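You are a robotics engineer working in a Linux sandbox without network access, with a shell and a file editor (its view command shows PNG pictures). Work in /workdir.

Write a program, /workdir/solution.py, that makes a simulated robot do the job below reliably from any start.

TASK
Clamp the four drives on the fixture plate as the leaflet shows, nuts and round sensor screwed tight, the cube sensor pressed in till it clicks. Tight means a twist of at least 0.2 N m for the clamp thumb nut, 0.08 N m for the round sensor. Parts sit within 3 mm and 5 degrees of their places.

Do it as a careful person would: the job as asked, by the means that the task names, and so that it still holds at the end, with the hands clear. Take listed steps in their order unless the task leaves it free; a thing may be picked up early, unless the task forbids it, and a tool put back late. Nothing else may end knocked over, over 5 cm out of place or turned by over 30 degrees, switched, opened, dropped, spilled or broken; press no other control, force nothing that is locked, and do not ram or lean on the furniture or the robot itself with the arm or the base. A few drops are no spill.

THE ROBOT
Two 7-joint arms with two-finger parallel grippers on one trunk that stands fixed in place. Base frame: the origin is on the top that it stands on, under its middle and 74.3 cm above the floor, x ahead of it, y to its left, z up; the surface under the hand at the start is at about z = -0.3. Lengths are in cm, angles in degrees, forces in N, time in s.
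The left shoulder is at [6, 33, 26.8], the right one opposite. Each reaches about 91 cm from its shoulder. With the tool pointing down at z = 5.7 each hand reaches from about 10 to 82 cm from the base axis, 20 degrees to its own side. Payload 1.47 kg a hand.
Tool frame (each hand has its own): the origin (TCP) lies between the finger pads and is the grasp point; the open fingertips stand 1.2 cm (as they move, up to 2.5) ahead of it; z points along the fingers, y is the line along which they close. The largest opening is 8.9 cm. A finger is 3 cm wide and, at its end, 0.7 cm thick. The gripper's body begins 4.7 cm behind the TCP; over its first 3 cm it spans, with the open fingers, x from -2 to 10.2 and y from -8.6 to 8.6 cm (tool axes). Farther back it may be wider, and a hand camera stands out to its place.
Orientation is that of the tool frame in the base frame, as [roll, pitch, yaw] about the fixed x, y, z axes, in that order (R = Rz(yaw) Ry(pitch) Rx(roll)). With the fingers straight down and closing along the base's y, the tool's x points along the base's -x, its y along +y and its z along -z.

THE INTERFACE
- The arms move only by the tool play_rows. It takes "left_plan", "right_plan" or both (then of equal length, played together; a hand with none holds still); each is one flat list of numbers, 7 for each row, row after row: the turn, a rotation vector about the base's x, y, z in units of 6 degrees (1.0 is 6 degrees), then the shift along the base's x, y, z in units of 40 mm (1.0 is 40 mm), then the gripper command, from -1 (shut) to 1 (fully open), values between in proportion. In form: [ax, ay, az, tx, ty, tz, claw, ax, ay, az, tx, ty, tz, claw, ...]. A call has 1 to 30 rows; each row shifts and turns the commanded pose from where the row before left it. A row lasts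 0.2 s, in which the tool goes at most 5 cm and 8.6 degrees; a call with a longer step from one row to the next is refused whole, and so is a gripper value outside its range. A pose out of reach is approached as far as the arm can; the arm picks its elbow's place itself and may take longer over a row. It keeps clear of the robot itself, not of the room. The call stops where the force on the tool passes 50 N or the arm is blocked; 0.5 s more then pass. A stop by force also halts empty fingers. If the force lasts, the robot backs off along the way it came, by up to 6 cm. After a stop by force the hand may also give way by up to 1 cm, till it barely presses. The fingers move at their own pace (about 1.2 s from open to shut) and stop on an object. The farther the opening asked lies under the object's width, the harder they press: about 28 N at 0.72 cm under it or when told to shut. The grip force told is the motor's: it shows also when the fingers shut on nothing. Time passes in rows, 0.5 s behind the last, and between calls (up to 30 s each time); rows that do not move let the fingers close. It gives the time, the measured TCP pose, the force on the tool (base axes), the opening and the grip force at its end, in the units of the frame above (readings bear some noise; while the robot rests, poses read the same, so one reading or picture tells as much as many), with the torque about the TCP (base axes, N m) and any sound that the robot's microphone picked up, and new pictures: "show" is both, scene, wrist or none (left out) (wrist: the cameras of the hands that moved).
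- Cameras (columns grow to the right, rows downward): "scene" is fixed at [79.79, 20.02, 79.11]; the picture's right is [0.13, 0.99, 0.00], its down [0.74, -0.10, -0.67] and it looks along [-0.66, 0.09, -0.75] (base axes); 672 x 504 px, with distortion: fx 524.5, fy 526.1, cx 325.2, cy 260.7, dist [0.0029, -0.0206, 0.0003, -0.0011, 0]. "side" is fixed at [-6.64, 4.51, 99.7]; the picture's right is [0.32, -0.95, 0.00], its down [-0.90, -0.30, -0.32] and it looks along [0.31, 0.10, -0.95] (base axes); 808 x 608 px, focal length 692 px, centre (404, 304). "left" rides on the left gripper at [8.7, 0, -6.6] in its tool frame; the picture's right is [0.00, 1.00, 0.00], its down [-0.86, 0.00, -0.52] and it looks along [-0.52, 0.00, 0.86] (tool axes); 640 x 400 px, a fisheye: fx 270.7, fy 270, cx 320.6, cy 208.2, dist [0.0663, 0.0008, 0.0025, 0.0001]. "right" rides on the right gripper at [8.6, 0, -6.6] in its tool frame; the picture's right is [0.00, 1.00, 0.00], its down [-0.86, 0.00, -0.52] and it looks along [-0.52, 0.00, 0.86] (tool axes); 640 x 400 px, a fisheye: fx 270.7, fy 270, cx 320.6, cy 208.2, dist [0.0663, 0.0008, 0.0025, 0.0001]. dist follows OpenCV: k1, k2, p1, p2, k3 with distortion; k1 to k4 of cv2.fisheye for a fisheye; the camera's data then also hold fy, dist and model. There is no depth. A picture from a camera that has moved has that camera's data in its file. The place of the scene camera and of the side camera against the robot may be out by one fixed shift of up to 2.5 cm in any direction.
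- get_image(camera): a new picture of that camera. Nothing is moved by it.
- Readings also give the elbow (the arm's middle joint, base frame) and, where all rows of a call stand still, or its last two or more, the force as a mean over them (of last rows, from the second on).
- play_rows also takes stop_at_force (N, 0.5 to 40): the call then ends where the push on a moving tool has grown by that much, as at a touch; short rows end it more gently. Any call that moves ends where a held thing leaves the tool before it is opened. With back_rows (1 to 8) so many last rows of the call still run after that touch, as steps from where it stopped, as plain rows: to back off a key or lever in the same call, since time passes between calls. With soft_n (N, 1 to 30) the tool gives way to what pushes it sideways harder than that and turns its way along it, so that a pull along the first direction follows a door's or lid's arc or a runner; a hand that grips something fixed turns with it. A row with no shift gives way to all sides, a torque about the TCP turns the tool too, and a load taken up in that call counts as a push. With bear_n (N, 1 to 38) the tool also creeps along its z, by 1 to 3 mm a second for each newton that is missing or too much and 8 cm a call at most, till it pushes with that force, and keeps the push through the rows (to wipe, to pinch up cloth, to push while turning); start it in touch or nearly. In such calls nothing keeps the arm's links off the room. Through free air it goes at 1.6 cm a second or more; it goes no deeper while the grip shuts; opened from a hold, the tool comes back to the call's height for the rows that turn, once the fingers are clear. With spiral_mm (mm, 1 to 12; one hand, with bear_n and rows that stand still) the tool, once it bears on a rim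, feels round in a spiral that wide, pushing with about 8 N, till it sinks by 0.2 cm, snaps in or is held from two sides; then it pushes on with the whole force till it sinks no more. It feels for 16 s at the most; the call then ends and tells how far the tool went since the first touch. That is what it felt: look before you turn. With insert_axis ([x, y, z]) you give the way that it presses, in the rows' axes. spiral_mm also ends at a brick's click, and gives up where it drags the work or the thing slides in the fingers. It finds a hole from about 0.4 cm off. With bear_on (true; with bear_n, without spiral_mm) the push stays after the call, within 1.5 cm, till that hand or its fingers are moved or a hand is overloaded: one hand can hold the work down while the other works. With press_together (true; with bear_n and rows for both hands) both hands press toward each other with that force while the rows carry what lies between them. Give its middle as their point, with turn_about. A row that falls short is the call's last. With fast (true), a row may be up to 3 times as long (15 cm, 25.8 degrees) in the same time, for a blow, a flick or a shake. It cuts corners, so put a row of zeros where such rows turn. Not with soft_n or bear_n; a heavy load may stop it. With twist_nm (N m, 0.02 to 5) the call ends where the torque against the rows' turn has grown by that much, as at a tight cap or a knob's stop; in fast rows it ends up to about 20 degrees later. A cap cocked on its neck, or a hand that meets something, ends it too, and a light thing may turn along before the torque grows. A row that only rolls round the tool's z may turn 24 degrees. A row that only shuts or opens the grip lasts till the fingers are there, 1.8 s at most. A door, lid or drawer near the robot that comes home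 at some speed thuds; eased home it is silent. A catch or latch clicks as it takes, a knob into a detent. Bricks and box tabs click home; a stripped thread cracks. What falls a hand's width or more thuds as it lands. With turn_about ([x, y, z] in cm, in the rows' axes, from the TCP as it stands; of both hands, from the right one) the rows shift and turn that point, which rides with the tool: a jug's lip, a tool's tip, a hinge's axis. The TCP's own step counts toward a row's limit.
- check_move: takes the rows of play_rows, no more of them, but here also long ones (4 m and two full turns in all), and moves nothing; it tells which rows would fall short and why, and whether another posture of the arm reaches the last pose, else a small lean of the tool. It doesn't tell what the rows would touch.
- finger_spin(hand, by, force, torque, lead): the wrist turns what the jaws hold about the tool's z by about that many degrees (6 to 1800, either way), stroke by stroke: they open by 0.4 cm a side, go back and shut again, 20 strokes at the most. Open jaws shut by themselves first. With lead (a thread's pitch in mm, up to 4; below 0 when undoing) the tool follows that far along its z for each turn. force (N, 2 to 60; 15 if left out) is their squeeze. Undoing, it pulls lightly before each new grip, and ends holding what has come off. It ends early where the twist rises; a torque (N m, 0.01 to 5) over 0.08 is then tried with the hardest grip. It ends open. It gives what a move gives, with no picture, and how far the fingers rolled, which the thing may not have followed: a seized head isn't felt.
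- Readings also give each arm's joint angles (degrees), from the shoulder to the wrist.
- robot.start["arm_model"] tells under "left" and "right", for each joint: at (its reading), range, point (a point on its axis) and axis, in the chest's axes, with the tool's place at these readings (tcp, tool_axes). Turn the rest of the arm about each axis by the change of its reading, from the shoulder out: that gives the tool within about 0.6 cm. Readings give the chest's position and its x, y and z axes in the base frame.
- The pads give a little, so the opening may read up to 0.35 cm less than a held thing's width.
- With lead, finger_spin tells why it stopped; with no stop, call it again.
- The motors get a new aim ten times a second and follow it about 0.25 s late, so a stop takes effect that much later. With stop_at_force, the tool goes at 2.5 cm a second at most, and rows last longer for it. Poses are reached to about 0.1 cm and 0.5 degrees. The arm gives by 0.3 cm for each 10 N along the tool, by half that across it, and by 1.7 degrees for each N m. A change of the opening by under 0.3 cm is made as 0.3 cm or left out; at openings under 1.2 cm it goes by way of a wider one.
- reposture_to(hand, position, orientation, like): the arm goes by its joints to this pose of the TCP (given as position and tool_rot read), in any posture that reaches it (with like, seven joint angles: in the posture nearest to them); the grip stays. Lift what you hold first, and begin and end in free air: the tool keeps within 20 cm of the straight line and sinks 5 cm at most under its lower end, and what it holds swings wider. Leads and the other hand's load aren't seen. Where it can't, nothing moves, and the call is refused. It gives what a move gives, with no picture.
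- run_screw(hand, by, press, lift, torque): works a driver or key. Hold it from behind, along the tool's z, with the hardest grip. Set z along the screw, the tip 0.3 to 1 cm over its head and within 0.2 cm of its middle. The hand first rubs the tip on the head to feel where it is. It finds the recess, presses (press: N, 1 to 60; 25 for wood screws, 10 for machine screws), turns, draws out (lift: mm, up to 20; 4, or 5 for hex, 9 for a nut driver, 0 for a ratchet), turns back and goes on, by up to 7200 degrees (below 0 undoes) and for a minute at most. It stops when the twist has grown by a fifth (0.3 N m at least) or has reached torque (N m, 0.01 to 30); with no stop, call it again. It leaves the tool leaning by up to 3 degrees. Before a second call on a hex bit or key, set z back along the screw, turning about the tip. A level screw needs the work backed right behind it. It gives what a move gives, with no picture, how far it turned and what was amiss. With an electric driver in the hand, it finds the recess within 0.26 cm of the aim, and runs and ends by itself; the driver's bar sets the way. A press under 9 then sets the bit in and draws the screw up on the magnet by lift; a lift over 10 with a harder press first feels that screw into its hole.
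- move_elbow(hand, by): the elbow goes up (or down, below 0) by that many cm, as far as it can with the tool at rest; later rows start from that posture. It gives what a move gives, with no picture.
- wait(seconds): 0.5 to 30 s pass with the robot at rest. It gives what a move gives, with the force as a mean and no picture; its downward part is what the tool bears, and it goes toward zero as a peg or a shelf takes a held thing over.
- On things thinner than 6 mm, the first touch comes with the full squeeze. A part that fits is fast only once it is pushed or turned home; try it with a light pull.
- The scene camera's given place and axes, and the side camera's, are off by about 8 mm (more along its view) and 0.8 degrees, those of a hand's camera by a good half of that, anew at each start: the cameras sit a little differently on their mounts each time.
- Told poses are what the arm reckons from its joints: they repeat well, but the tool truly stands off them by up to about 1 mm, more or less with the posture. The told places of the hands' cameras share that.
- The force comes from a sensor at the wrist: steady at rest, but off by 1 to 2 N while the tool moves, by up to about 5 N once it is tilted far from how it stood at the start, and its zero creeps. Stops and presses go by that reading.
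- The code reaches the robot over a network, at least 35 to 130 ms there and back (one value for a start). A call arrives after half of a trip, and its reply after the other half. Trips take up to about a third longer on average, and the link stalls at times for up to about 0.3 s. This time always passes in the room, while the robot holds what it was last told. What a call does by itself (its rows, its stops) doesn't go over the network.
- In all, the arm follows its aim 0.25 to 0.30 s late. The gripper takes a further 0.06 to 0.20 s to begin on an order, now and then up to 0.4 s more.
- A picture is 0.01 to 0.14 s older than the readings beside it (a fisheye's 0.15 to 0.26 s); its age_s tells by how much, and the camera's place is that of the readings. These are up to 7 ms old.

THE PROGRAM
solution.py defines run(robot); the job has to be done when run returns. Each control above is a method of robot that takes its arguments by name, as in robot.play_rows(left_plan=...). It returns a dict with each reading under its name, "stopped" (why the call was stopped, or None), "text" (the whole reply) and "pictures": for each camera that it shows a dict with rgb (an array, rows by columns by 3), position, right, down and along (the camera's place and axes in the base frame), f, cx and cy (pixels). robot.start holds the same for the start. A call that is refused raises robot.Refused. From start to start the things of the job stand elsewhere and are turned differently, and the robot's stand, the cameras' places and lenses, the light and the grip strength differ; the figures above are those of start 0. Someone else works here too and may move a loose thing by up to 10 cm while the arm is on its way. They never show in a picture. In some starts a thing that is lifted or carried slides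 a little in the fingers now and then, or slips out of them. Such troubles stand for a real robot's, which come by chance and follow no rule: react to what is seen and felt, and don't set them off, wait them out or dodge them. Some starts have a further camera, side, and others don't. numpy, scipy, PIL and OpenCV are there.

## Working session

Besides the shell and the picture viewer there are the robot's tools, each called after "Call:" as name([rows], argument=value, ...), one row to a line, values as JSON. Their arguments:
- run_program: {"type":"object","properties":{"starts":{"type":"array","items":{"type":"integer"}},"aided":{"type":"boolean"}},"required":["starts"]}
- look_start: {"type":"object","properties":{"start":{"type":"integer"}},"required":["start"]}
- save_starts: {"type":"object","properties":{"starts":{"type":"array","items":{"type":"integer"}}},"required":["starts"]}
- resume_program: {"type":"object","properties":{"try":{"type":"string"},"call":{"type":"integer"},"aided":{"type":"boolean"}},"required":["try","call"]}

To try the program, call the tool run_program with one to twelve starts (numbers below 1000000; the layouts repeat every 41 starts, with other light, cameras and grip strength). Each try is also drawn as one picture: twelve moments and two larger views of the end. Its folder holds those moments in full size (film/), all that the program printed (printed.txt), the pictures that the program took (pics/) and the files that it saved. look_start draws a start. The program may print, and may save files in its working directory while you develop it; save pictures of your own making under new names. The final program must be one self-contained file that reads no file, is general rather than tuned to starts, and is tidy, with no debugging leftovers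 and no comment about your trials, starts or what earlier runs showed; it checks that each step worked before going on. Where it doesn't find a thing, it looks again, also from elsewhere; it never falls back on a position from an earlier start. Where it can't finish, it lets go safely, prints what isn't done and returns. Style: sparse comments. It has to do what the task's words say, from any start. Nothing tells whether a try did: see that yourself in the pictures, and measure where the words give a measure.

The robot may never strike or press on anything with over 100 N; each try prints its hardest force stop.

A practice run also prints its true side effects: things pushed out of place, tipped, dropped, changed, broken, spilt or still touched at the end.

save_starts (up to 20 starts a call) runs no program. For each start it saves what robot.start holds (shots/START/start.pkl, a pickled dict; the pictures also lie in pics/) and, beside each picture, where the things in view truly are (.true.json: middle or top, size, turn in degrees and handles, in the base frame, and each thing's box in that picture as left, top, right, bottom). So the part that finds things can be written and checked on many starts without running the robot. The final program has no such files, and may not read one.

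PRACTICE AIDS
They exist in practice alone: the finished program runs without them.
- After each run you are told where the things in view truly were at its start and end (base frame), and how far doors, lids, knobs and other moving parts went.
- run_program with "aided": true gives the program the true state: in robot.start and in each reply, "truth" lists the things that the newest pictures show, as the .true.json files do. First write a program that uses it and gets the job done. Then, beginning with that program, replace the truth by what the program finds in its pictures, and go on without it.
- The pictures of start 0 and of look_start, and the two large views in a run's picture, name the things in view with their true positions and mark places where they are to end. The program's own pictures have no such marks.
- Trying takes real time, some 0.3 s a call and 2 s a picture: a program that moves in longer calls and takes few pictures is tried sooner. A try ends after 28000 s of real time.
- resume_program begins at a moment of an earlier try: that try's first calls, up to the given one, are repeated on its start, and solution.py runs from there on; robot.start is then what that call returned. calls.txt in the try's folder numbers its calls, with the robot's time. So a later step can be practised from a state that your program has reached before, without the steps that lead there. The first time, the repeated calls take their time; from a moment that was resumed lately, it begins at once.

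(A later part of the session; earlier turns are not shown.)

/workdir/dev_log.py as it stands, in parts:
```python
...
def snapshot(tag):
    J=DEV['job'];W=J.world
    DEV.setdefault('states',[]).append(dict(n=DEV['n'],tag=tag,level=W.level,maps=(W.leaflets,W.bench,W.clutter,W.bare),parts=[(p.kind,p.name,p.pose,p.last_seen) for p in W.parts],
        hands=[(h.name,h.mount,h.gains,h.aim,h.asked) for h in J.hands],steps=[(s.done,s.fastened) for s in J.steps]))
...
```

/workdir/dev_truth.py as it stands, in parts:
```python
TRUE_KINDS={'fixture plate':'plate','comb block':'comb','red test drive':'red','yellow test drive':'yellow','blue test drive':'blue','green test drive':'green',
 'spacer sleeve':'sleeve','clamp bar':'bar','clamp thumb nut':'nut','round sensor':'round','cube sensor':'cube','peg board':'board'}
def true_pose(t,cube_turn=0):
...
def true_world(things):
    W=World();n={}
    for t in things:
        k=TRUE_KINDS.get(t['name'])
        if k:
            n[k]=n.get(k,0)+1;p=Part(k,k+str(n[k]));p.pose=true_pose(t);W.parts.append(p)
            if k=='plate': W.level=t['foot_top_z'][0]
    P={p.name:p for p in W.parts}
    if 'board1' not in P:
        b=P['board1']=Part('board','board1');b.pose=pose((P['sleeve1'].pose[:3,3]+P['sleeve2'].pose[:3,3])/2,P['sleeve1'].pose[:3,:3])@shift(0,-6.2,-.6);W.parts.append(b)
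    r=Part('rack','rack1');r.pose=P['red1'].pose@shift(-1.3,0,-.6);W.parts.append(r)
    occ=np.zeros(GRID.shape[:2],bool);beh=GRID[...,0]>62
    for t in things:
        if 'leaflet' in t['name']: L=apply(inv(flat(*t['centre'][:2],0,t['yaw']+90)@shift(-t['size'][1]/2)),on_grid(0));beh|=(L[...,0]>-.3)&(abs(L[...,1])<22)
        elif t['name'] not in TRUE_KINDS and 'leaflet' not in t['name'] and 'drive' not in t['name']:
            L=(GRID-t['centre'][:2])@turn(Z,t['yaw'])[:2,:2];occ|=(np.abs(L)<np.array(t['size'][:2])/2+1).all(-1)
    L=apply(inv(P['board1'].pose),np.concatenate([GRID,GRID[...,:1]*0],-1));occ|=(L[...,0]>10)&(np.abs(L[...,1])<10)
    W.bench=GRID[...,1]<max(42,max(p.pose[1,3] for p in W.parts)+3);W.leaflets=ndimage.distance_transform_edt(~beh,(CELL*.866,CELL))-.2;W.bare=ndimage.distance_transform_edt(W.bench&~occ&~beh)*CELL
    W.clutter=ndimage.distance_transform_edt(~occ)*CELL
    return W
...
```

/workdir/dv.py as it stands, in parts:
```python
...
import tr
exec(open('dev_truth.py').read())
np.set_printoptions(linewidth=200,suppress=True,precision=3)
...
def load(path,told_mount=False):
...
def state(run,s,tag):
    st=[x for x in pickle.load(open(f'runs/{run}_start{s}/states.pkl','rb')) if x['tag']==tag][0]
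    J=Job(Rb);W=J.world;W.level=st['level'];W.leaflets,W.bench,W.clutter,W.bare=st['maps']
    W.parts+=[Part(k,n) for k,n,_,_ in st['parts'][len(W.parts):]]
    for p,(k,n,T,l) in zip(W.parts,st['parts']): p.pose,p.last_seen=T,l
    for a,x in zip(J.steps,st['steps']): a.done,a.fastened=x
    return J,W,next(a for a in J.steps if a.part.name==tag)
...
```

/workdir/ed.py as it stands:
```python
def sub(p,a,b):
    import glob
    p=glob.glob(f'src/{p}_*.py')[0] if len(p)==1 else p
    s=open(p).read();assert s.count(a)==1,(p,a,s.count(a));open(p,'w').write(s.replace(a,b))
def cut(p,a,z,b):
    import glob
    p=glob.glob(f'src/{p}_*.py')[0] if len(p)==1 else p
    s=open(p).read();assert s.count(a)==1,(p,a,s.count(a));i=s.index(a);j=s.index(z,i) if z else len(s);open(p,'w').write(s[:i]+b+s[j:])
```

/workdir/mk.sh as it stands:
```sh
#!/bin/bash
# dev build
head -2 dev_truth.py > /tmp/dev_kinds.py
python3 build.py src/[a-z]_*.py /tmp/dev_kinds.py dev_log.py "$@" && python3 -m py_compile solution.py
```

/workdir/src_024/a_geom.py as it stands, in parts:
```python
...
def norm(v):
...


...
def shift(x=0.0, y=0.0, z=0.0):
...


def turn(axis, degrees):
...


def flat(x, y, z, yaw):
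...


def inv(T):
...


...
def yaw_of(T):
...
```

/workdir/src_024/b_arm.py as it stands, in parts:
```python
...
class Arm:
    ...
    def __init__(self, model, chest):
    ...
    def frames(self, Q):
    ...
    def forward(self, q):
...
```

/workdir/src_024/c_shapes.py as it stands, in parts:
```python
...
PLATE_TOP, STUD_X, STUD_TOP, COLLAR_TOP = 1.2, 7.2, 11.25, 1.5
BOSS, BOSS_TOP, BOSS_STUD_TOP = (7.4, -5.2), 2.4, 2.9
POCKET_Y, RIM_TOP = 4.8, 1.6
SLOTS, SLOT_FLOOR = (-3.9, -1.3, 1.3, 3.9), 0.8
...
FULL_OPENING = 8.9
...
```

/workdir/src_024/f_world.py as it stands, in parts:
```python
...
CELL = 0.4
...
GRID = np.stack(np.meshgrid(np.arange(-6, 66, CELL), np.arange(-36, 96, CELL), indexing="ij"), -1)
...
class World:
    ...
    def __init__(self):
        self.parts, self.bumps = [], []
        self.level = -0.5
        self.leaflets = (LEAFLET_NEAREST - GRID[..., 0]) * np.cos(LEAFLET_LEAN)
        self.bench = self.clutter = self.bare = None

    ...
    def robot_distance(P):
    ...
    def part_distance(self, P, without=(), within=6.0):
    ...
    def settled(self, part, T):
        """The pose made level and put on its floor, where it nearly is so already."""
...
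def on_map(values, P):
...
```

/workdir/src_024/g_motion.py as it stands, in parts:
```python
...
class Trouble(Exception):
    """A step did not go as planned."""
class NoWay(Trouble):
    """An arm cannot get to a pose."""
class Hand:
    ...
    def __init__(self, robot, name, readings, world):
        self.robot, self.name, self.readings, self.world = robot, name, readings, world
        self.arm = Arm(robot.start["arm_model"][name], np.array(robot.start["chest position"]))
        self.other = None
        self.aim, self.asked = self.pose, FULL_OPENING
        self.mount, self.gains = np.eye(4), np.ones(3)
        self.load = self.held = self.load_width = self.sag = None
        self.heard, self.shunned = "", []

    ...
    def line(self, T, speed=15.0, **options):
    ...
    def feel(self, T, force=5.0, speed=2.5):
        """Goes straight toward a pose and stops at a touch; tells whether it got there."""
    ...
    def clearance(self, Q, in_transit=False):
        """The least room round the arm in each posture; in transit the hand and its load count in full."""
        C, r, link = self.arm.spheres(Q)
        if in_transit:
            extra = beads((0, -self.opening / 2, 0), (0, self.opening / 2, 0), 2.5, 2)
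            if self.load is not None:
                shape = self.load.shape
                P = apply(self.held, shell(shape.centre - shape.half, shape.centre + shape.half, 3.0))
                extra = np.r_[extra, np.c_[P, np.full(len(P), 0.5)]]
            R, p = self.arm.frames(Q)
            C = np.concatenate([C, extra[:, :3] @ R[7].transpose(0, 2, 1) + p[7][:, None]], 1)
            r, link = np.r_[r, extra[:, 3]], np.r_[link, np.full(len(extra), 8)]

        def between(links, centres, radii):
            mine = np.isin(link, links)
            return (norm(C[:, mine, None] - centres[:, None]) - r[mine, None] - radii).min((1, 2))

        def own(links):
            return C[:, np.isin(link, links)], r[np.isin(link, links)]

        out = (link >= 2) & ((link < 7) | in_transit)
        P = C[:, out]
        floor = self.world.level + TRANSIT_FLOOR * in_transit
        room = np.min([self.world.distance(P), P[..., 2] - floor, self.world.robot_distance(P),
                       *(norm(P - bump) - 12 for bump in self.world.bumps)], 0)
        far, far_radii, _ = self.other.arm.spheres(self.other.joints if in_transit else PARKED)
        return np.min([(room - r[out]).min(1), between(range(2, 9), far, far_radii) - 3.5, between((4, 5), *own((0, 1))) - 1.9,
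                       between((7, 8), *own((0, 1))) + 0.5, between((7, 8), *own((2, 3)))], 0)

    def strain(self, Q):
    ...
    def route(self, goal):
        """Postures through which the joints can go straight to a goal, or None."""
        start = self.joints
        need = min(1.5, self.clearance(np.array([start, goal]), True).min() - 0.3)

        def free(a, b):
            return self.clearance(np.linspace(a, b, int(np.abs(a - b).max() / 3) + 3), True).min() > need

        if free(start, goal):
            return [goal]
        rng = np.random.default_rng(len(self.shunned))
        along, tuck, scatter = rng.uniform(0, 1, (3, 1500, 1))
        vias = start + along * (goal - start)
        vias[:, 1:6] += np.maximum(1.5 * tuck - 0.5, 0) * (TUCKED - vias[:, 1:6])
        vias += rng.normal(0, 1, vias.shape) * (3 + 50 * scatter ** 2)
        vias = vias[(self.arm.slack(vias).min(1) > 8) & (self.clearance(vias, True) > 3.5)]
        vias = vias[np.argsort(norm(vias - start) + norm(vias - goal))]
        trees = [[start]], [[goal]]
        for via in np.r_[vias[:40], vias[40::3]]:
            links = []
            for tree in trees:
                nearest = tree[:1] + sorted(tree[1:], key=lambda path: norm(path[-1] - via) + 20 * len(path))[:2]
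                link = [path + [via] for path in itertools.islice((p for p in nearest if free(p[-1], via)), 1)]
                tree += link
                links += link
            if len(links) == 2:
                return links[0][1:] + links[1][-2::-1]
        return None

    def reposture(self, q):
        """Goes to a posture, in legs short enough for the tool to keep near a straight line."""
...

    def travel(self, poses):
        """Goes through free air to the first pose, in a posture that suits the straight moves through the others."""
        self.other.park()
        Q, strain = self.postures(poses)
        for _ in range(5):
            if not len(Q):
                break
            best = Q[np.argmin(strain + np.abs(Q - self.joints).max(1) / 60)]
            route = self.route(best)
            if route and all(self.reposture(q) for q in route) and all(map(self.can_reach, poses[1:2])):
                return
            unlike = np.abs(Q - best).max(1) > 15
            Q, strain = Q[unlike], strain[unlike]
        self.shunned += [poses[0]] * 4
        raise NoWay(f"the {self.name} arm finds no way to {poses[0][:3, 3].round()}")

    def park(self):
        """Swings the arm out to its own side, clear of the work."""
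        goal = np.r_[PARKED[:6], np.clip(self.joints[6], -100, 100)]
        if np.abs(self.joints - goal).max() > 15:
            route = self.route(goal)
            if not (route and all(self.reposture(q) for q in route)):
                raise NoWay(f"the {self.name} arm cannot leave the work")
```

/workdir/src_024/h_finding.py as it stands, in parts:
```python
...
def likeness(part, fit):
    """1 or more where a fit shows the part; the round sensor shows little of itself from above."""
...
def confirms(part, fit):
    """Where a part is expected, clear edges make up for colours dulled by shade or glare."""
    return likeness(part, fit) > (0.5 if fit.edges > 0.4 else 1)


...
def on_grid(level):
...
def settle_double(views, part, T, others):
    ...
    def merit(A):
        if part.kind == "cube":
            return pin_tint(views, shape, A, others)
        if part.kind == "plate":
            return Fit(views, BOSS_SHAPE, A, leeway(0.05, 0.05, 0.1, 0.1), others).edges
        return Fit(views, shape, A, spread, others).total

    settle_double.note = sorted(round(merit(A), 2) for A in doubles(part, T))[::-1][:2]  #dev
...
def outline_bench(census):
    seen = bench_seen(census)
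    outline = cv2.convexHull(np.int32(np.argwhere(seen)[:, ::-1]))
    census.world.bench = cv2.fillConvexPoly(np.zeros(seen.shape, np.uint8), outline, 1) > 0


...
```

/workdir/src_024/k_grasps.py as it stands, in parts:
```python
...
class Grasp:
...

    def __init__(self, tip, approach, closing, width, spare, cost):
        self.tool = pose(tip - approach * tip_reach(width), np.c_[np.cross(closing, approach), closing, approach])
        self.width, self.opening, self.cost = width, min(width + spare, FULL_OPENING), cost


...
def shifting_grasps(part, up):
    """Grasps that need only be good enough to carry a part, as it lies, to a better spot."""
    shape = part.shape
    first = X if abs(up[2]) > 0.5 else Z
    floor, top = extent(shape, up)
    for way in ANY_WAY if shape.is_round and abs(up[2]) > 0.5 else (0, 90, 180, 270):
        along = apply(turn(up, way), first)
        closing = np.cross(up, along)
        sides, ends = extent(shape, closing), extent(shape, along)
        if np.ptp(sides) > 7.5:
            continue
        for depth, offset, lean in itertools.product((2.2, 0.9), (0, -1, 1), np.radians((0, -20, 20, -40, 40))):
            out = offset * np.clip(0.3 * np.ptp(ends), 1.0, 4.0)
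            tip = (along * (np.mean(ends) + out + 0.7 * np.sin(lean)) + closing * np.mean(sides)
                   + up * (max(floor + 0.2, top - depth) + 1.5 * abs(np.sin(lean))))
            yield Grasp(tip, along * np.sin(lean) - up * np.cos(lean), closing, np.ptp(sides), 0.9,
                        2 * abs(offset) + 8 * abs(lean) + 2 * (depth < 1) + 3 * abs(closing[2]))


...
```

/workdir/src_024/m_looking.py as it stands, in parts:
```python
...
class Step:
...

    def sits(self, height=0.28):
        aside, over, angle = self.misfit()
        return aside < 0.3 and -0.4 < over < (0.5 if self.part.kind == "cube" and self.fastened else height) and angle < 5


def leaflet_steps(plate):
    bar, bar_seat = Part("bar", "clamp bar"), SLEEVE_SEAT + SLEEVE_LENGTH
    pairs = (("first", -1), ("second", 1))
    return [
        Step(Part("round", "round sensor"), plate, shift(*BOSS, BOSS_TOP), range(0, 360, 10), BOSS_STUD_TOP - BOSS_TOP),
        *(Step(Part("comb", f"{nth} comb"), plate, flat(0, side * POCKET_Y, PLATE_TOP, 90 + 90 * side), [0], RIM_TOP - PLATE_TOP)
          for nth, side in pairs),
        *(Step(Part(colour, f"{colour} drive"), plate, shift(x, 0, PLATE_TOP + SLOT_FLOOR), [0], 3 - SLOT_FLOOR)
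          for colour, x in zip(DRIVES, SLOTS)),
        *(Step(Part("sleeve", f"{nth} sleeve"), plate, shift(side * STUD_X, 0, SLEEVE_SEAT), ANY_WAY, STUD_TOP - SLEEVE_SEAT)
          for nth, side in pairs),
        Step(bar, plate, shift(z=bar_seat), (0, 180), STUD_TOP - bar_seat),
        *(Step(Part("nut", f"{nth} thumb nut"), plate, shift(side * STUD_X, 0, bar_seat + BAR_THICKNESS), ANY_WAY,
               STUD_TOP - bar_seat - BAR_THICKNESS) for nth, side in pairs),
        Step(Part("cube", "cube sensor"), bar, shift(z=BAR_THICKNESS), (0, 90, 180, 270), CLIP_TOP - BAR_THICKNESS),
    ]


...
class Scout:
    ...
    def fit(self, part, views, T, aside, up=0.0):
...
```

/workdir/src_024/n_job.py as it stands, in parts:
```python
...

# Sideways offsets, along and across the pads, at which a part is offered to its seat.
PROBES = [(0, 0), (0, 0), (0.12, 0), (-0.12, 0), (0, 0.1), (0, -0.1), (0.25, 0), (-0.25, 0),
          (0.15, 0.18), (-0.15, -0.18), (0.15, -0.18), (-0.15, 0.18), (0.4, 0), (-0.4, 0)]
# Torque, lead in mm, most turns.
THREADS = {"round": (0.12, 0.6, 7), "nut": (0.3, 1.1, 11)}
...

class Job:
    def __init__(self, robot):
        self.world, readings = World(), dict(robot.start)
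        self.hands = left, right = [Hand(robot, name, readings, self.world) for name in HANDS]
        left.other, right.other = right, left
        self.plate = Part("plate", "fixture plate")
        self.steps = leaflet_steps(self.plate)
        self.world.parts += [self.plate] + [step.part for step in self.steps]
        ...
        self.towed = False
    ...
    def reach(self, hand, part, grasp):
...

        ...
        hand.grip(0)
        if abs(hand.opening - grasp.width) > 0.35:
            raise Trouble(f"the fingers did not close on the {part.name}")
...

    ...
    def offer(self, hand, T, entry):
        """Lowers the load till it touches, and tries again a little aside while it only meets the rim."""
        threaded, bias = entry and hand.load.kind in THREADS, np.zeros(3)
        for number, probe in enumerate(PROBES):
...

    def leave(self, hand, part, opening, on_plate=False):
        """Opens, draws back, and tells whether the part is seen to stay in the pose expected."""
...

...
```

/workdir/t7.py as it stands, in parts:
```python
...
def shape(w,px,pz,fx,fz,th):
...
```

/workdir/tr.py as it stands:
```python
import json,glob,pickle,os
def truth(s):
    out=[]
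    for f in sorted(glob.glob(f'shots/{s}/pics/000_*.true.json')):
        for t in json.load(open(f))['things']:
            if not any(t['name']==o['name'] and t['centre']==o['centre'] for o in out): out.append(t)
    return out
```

```bash
cd /workdir && cat > e2.py <<'EOF'
from ed import *
cut('n','# Sideways offsets','# Torque, lead','''# Where a seat may be from where it is seen: along the pads, across them, and turned (as a shift of the part's ends).
SEAT_ERRORS = np.stack(np.mgrid[-15:16, -15:16, -4:5], -1) / 30
''')
sub('n','''class Job:
''','''def likeliest_seat(touches, lever):
    """The seat error that best explains where, and how high up on a rim or its chamfer, a part has touched."""
    errors = np.abs(SEAT_ERRORS[..., None, :] - touches[:, :3])
    away = np.maximum(errors[..., 0], errors[..., 1] + errors[..., 2])
    heights = np.clip(touches[:, 3] - np.median(touches[:, 3]), -0.3, 0.3)
    odds = (1 + norm(SEAT_ERRORS / (0.26, 0.26, 1.1 * lever)) ** 2) ** -3 * np.prod(1 - 0.85 * np.exp(-(away / 0.09) ** 4), -1)
    odds *= sum(np.exp(-200 * len(touches) * np.var(heights - np.minimum(away, chamfer), -1)) for chamfer in (0, 0.15, 0.3))
    return SEAT_ERRORS.reshape(-1, 3)[ndimage.gaussian_filter(odds, 1.5, mode="constant").argmax()]


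class Job:
''')
cut('n','        threaded, bias = entry and','    def leave','''        part, threaded = hand.load, entry and hand.load.kind in THREADS
        seat = flat(*(T @ hand.held)[:3, 3], yaw_of(T))
        tool, lever = inv(seat) @ T, np.radians(part.shape.half[:2].max())
        guess, bias, touches = np.zeros(3), np.zeros(3), []
        while len(touches) < (14 if entry else 2):
            x, y, ends = guess + bias
            aimed = seat @ flat(x, y, 0, ends / lever) @ tool
            hand.feel(shift(z=max(hand.aim[2, 3] - T[2, 3], 0)) @ aimed, 8)
            hand.feel(shift(z=-0.5) @ aimed, 7 if len(touches) > 1 else 4, 2.5 if entry > 5 else 1.5)
            # Once past the rim, it is only rubbing on its guide.
            for force in (9, 12, 15):
                if not threaded and 0.3 < (hand.pose - T)[2, 3] < entry - 0.6:
                    hand.feel(shift(z=-0.2) @ aimed, force, 1.5)
            at = inv(seat) @ hand.pose @ inv(tool)
            touches.append([at[0, 3], at[1, 3], yaw_of(at) * lever, at[2, 3]])
            if threaded:
                hand.line(shift(z=-0.15) @ hand.aim)
            elif at[2, 3] < (min(entry - 0.06, 0.6) if entry else 0.6):
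                return
            # A thread that has taken holds the part down.
            if not hand.feel(shift(z=0.6) @ hand.aim, 4 if threaded else 10, 1.5) and threaded and at[2, 3] < entry + 0.3:
                return
            bias -= np.clip(touches[-1][:3] - guess, -0.1, 0.1) * [0.5, 0.5, 0]
            guess = likeliest_seat(np.array(touches), lever)
        raise Trouble(f"the {part.name} does not go into its seat")

''')
sub('c','POCKET_Y, RIM_TOP = 4.8, 1.6','POCKET_Y, POCKET_FLOOR, RIM_TOP = 4.8, 1.3, 1.6')
sub('m','flat(0, side * POCKET_Y, PLATE_TOP, 90 + 90 * side), [0], RIM_TOP - PLATE_TOP)','flat(0, side * POCKET_Y, POCKET_FLOOR, 90 + 90 * side), [0], RIM_TOP - POCKET_FLOOR)')
sub('m','PLATE_TOP + SLOT_FLOOR','POCKET_FLOOR + SLOT_FLOOR')
sub('m','def sits(self, height=0.28)','def sits(self, height=0.3)')
# grasp tolerance
sub('k','def __init__(self, tip, approach, closing, width, spare, cost):','def __init__(self, tip, approach, closing, width, spare, cost, tolerance=0.35):')
sub('k','self.width, self.opening, self.cost = width, min(width + spare, FULL_OPENING), cost','self.width, self.opening, self.cost, self.tolerance = width, min(width + spare, FULL_OPENING), cost, tolerance')
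sub('k','3 * abs(closing[2]))','3 * abs(closing[2]), min(0.7, np.ptp(sides) / 2))')
sub('n','grasp.width) > 0.35','grasp.width) > grasp.tolerance')
# routes
sub('g','        rng = np.random.default_rng(len(self.shunned))\n        along, tuck, scatter = rng.','        along, tuck, scatter = self.rng.')
sub('g','vias += rng.normal','vias += self.rng.normal')
sub('g','self.heard, self.shunned = "", []','self.heard, self.shunned, self.rng = "", [], np.random.default_rng(0)')
sub('g','''        vias = vias[np.argsort(norm(vias - start) + norm(vias - goal))]
''','''        tips, weight = self.arm.frames(vias)[1][7], 5 if self.load else 1
        vias = vias[np.argsort(sum(norm(vias - q) + weight * norm(tips - self.arm.forward(q)[:3, 3]) for q in (start, goal)))]
''')
sub('g','''                       *(norm(P - bump) - 12 for bump in self.world.bumps)], 0)
''','''                       *(norm(P - bump) - 12 for bump in self.world.bumps)], 0)
        if in_transit and self.load:
            # A load stays over the bench.
            room[:, -1] = np.minimum(room[:, -1], on_map(self.world.inland, P[:, -1]))
''')
sub('f','self.bench = self.clutter = self.bare = None','self.bench = self.inland = self.clutter = self.bare = None')
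sub('h','''    census.world.bench = cv2.fillConvexPoly(np.zeros(seen.shape, np.uint8), outline, 1) > 0
''','''    bench = census.world.bench = cv2.fillConvexPoly(np.zeros(seen.shape, np.uint8), outline, 1) > 0
    census.world.inland = (ndimage.distance_transform_edt(bench) - ndimage.distance_transform_edt(~bench)) * CELL
''')
sub('g','''    def travel(self''','''    def go_to(self, goal):
        """Goes to a posture; where the arm settles in another on the way, it goes on from there."""
        for _ in range(3):
            route = self.route(goal)
            if not route or all(self.reposture(q) for q in route):
                return bool(route)
        return False

    def travel(self''')
sub('g','''            route = self.route(best)
            if route and all(self.reposture(q) for q in route) and all''','''            if self.go_to(best) and all''')
cut('g','        if np.abs(self.joints - goal).max() > 15:',None,'''        if np.abs(self.joints - goal).max() > 15 and not self.go_to(goal):
            raise NoWay(f"the {self.name} arm cannot leave the work")
''')
sub('h','''    return likeness(part, fit) > (0.5 if fit.edges > 0.4 else 1)
''','''    if part.kind == "plate":
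        return fit.edges > 0.45 or fit.edges > 0.3 and fit.paint > 0.45
    return likeness(part, fit) > (0.5 if fit.edges > 0.4 else 1)
''')
sub('dev_log.py','maps=(W.leaflets,W.bench,W.clutter,W.bare)','maps=(W.leaflets,W.bench,W.clutter,W.bare)')
sub('dv.py',"W.leaflets,W.bench,W.clutter,W.bare=st['maps']","W.leaflets,W.bench,W.clutter,W.bare=st['maps'];W.inland=(ndimage.distance_transform_edt(W.bench)-ndimage.distance_transform_edt(~W.bench))*CELL")
sub('dev_truth.py',"    W.clutter=","    W.inland=(ndimage.distance_transform_edt(W.bench)-ndimage.distance_transform_edt(~W.bench))*CELL\n    W.clutter=")
EOF
python3 e2.py && ./mk.sh; cat resume.py; cat > t40.py <<'EOF'
from dv import *
ims=[]
for s in sys.argv[2:]:
    J,W,st=state(sys.argv[1],s,'round sensor')
    im=np.zeros(GRID.shape[:2]+(3,),np.uint8);im[W.bench]=(90,60,40);im[W.bare>0]=(200,160,110);im[W.clutter<0]=(0,0,200);im[W.leaflets<0]=(200,200,200);im[W.part_distance(on_grid(W.level+.3))<0]=(0,160,0);im[W.robot_distance(on_grid(0))<0]=(0,200,200)
    cv2.putText(im,s,(280,20),0,.6,(255,255,255));ims.append(im)
cv2.imwrite('v/maps.png',np.vstack([np.hstack(ims[i:i+3]) for i in range(0,len(ims)-2,3)]))
EOF
python3 t40.py 024 3 4 6 10 13 14 15 16 20; grep -h "fit v.*fixture plate" runs/024_start*/log.txt | awk '{print $7,$8,$10}' | sort | head -12 | tr '\n' ';'
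```

```text
# resume.py RUN START TAG : dev build that starts from the state saved at that step
import sys,pickle,zlib,base64,os,numpy as np
run,s,tag=sys.argv[1:4]
st=[x for x in pickle.load(open(f'runs/{run}_start{s}/states.pkl','rb')) if x['tag']==tag][0]
st['maps']=[(m.dtype.name,m.astype(np.float16).tobytes()) for m in st['maps']]
def plain(x):
    if isinstance(x,np.ndarray): return ('arr',x.tolist())
    if isinstance(x,(list,tuple)): return [plain(y) for y in x]
    return x.item() if isinstance(x,np.generic) else x
blob=base64.b64encode(zlib.compress(pickle.dumps({k:plain(v) for k,v in st.items()}),9))
open('/tmp/dev_resume.py','w').write(f'''
import zlib,base64
def _arr(x): return np.array(x[1]) if isinstance(x,tuple) else [_arr(y) for y in x] if isinstance(x,list) else x
ST={{k:_arr(v) for k,v in _pickle.loads(zlib.decompress(base64.b64decode({blob!r}))).items()}}
def _resume(self):
    J=DEV['job'];W=J.world;W.level=ST['level'];DEV['n']=ST['n']
    W.leaflets,W.bench,W.clutter,W.bare=[np.frombuffer(b,np.float16).reshape(GRID.shape[:2]).astype(t) for t,b in ST['maps']]
    W.parts+=[Part(k,n) for k,n,_,_ in ST['parts'][len(W.parts):]]
    for p,(k,n,T,l) in zip(W.parts,ST['parts']): p.pose,p.last_seen=T,l
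    J.hands.sort(key=lambda h:h.name!=ST['hands'][0][0])
    for h,x in zip(J.hands,ST['hands']): h.mount,h.gains,h.aim,h.asked=x[1:]
    for s,x in zip(J.steps,ST['steps']): s.done,s.fastened=x
    for p in W.parts:
        if p.pose is not None: p.lay(W.settled(p.shape,p.pose))
    for s in J.steps:
        if s.done: s.part.lay(min((s.base.pose@a for a in s.seats),key=lambda T:gap(T,s.part.pose)[1]))
Scout.survey=_resume
_do0=Job.do
Job.do=lambda self,step:step.done or _do0(self,step)
''')
os.system('./mk.sh /tmp/dev_resume.py '+' '.join(sys.argv[4:]));print('call',st['n'])
e0.16 p0.85 n1362;e0.16 p0.87 n1359;e0.18 p0.90 n1401;e0.19 p0.88 n1374;e0.19 p0.88 n1393;e0.21 p0.93 n1399;e0.36 p0.53 n208;e0.38 p0.56 n126;e0.39 p0.99 n628;e0.40 p0.96 n663;e0.41 p0.65 n221;e0.42 p0.60 n128;
```

View /workdir/v/maps.png

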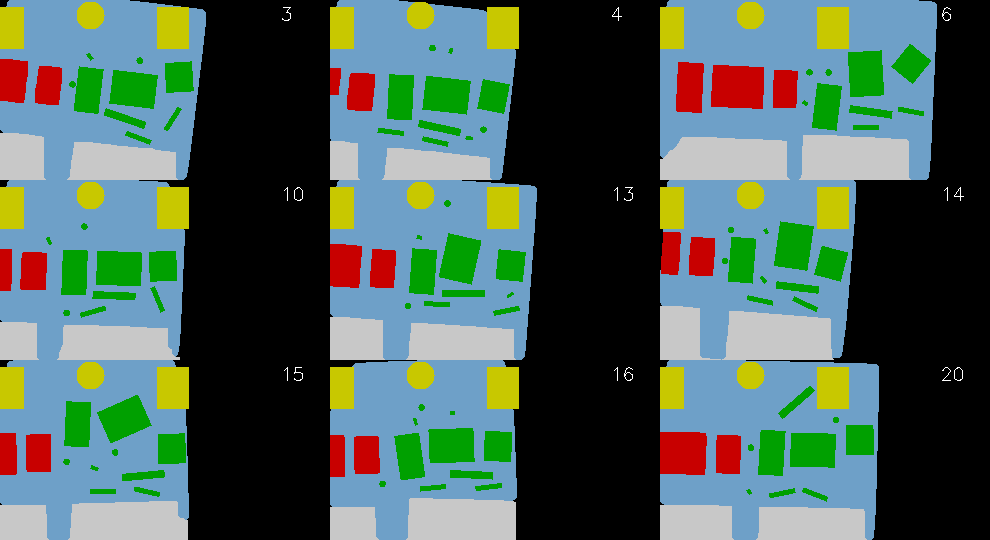

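```bash
cd /workdir && python3 - <<'EOF'
from ed import *
sub('resume.py',"W.settled(p.shape,p.pose)","W.settled(p,p.pose)")
sub('resume.py',"    W.parts+=","    W.inland=(ndimage.distance_transform_edt(W.bench)-ndimage.distance_transform_edt(~W.bench))*CELL\n    W.parts+=")
EOF
python3 - <<'EOF'
from dv import *
t=np.array([[24.45,11.29,.55],[24.36,11.4,.67],[24.46,11.28,.57],[24.23,11.45,.64],[24.4,11.5,.72]]);R=turn(Z,-13.5)[:2,:2]
t=np.c_[(t[:,:2]-[24.35,11.39])@R,np.zeros(5),t[:,2]]
for n in range(1,6): t0=time.time();print(t[n-1],likeliest_seat(t[:n],np.radians(5.3)),likeliest_seat(t[:n],np.radians(.8)),round(time.time()-t0,3))
EOF
export OMP_NUM_THREADS=1; (timeout 400 python3 t37.py 5 8 9 11 12 17 15 39 > /tmp/a.txt 2>&1 &  timeout 400 python3 t37.py 18 21 22 23 24 27 28 40 > /tmp/b.txt 2>&1; wait); cat /tmp/a.txt /tmp/b.txt | cut -c1-200
```

```text
[ 0.121 -0.074  0.     0.55 ] [-0.033  0.     0.   ] [-0.033  0.     0.   ] 0.002
[0.007 0.012 0.    0.67 ] [ 0.033 -0.133  0.   ] [ 0.033 -0.167  0.   ] 0.003
[ 0.133 -0.081  0.     0.57 ] [ 0.    -0.133  0.   ] [ 0.    -0.167  0.   ] 0.004
[-0.131  0.03   0.     0.64 ] [ 0.    -0.133  0.   ] [ 0.    -0.167  0.   ] 0.004
[0.023 0.119 0.    0.72 ] [ 0.033 -0.167  0.   ] [ 0.033 -0.2    0.   ] 0.005
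5 tour 11/17 nu:NONE cu:NONE legs 56 deg 3605 15
8 tour 11/17 ro:lrl nu:rr cu:llr legs 114 deg 6043 34
9 tour 11/17 ba:lr legs 91 deg 5283 24
11 tour 11/17 ro:lrr legs 71 deg 4936 25
12 tour 11/17 ro:lrr legs 72 deg 4378 22
17 tour 11/17 ro:lrr co:rr nu:ll legs 87 deg 5413 26
15 tour 11/17 cu:lll legs 74 deg 6048 33
39 tour 11/17 ro:lll ba:ll nu:lr legs 86 deg 5393 29
18 tour 11/17 legs 59 deg 4789 21
21 tour 11/17 ro:lrl legs 98 deg 6747 35
22 tour 11/17 ro:llr nu:ll legs 91 deg 5873 31
23 tour 11/17 nu:rl cu:lll legs 81 deg 5426 32
24 tour 11/17 ro:lll cu:llr legs 95 deg 5126 28
27 tour 11/17 ro:lrr nu:lr legs 102 deg 6530 29
28 tour 11/17 ro:rrl legs 100 deg 6511 30
40 tour 11/17 legs 87 deg 5526 15
```

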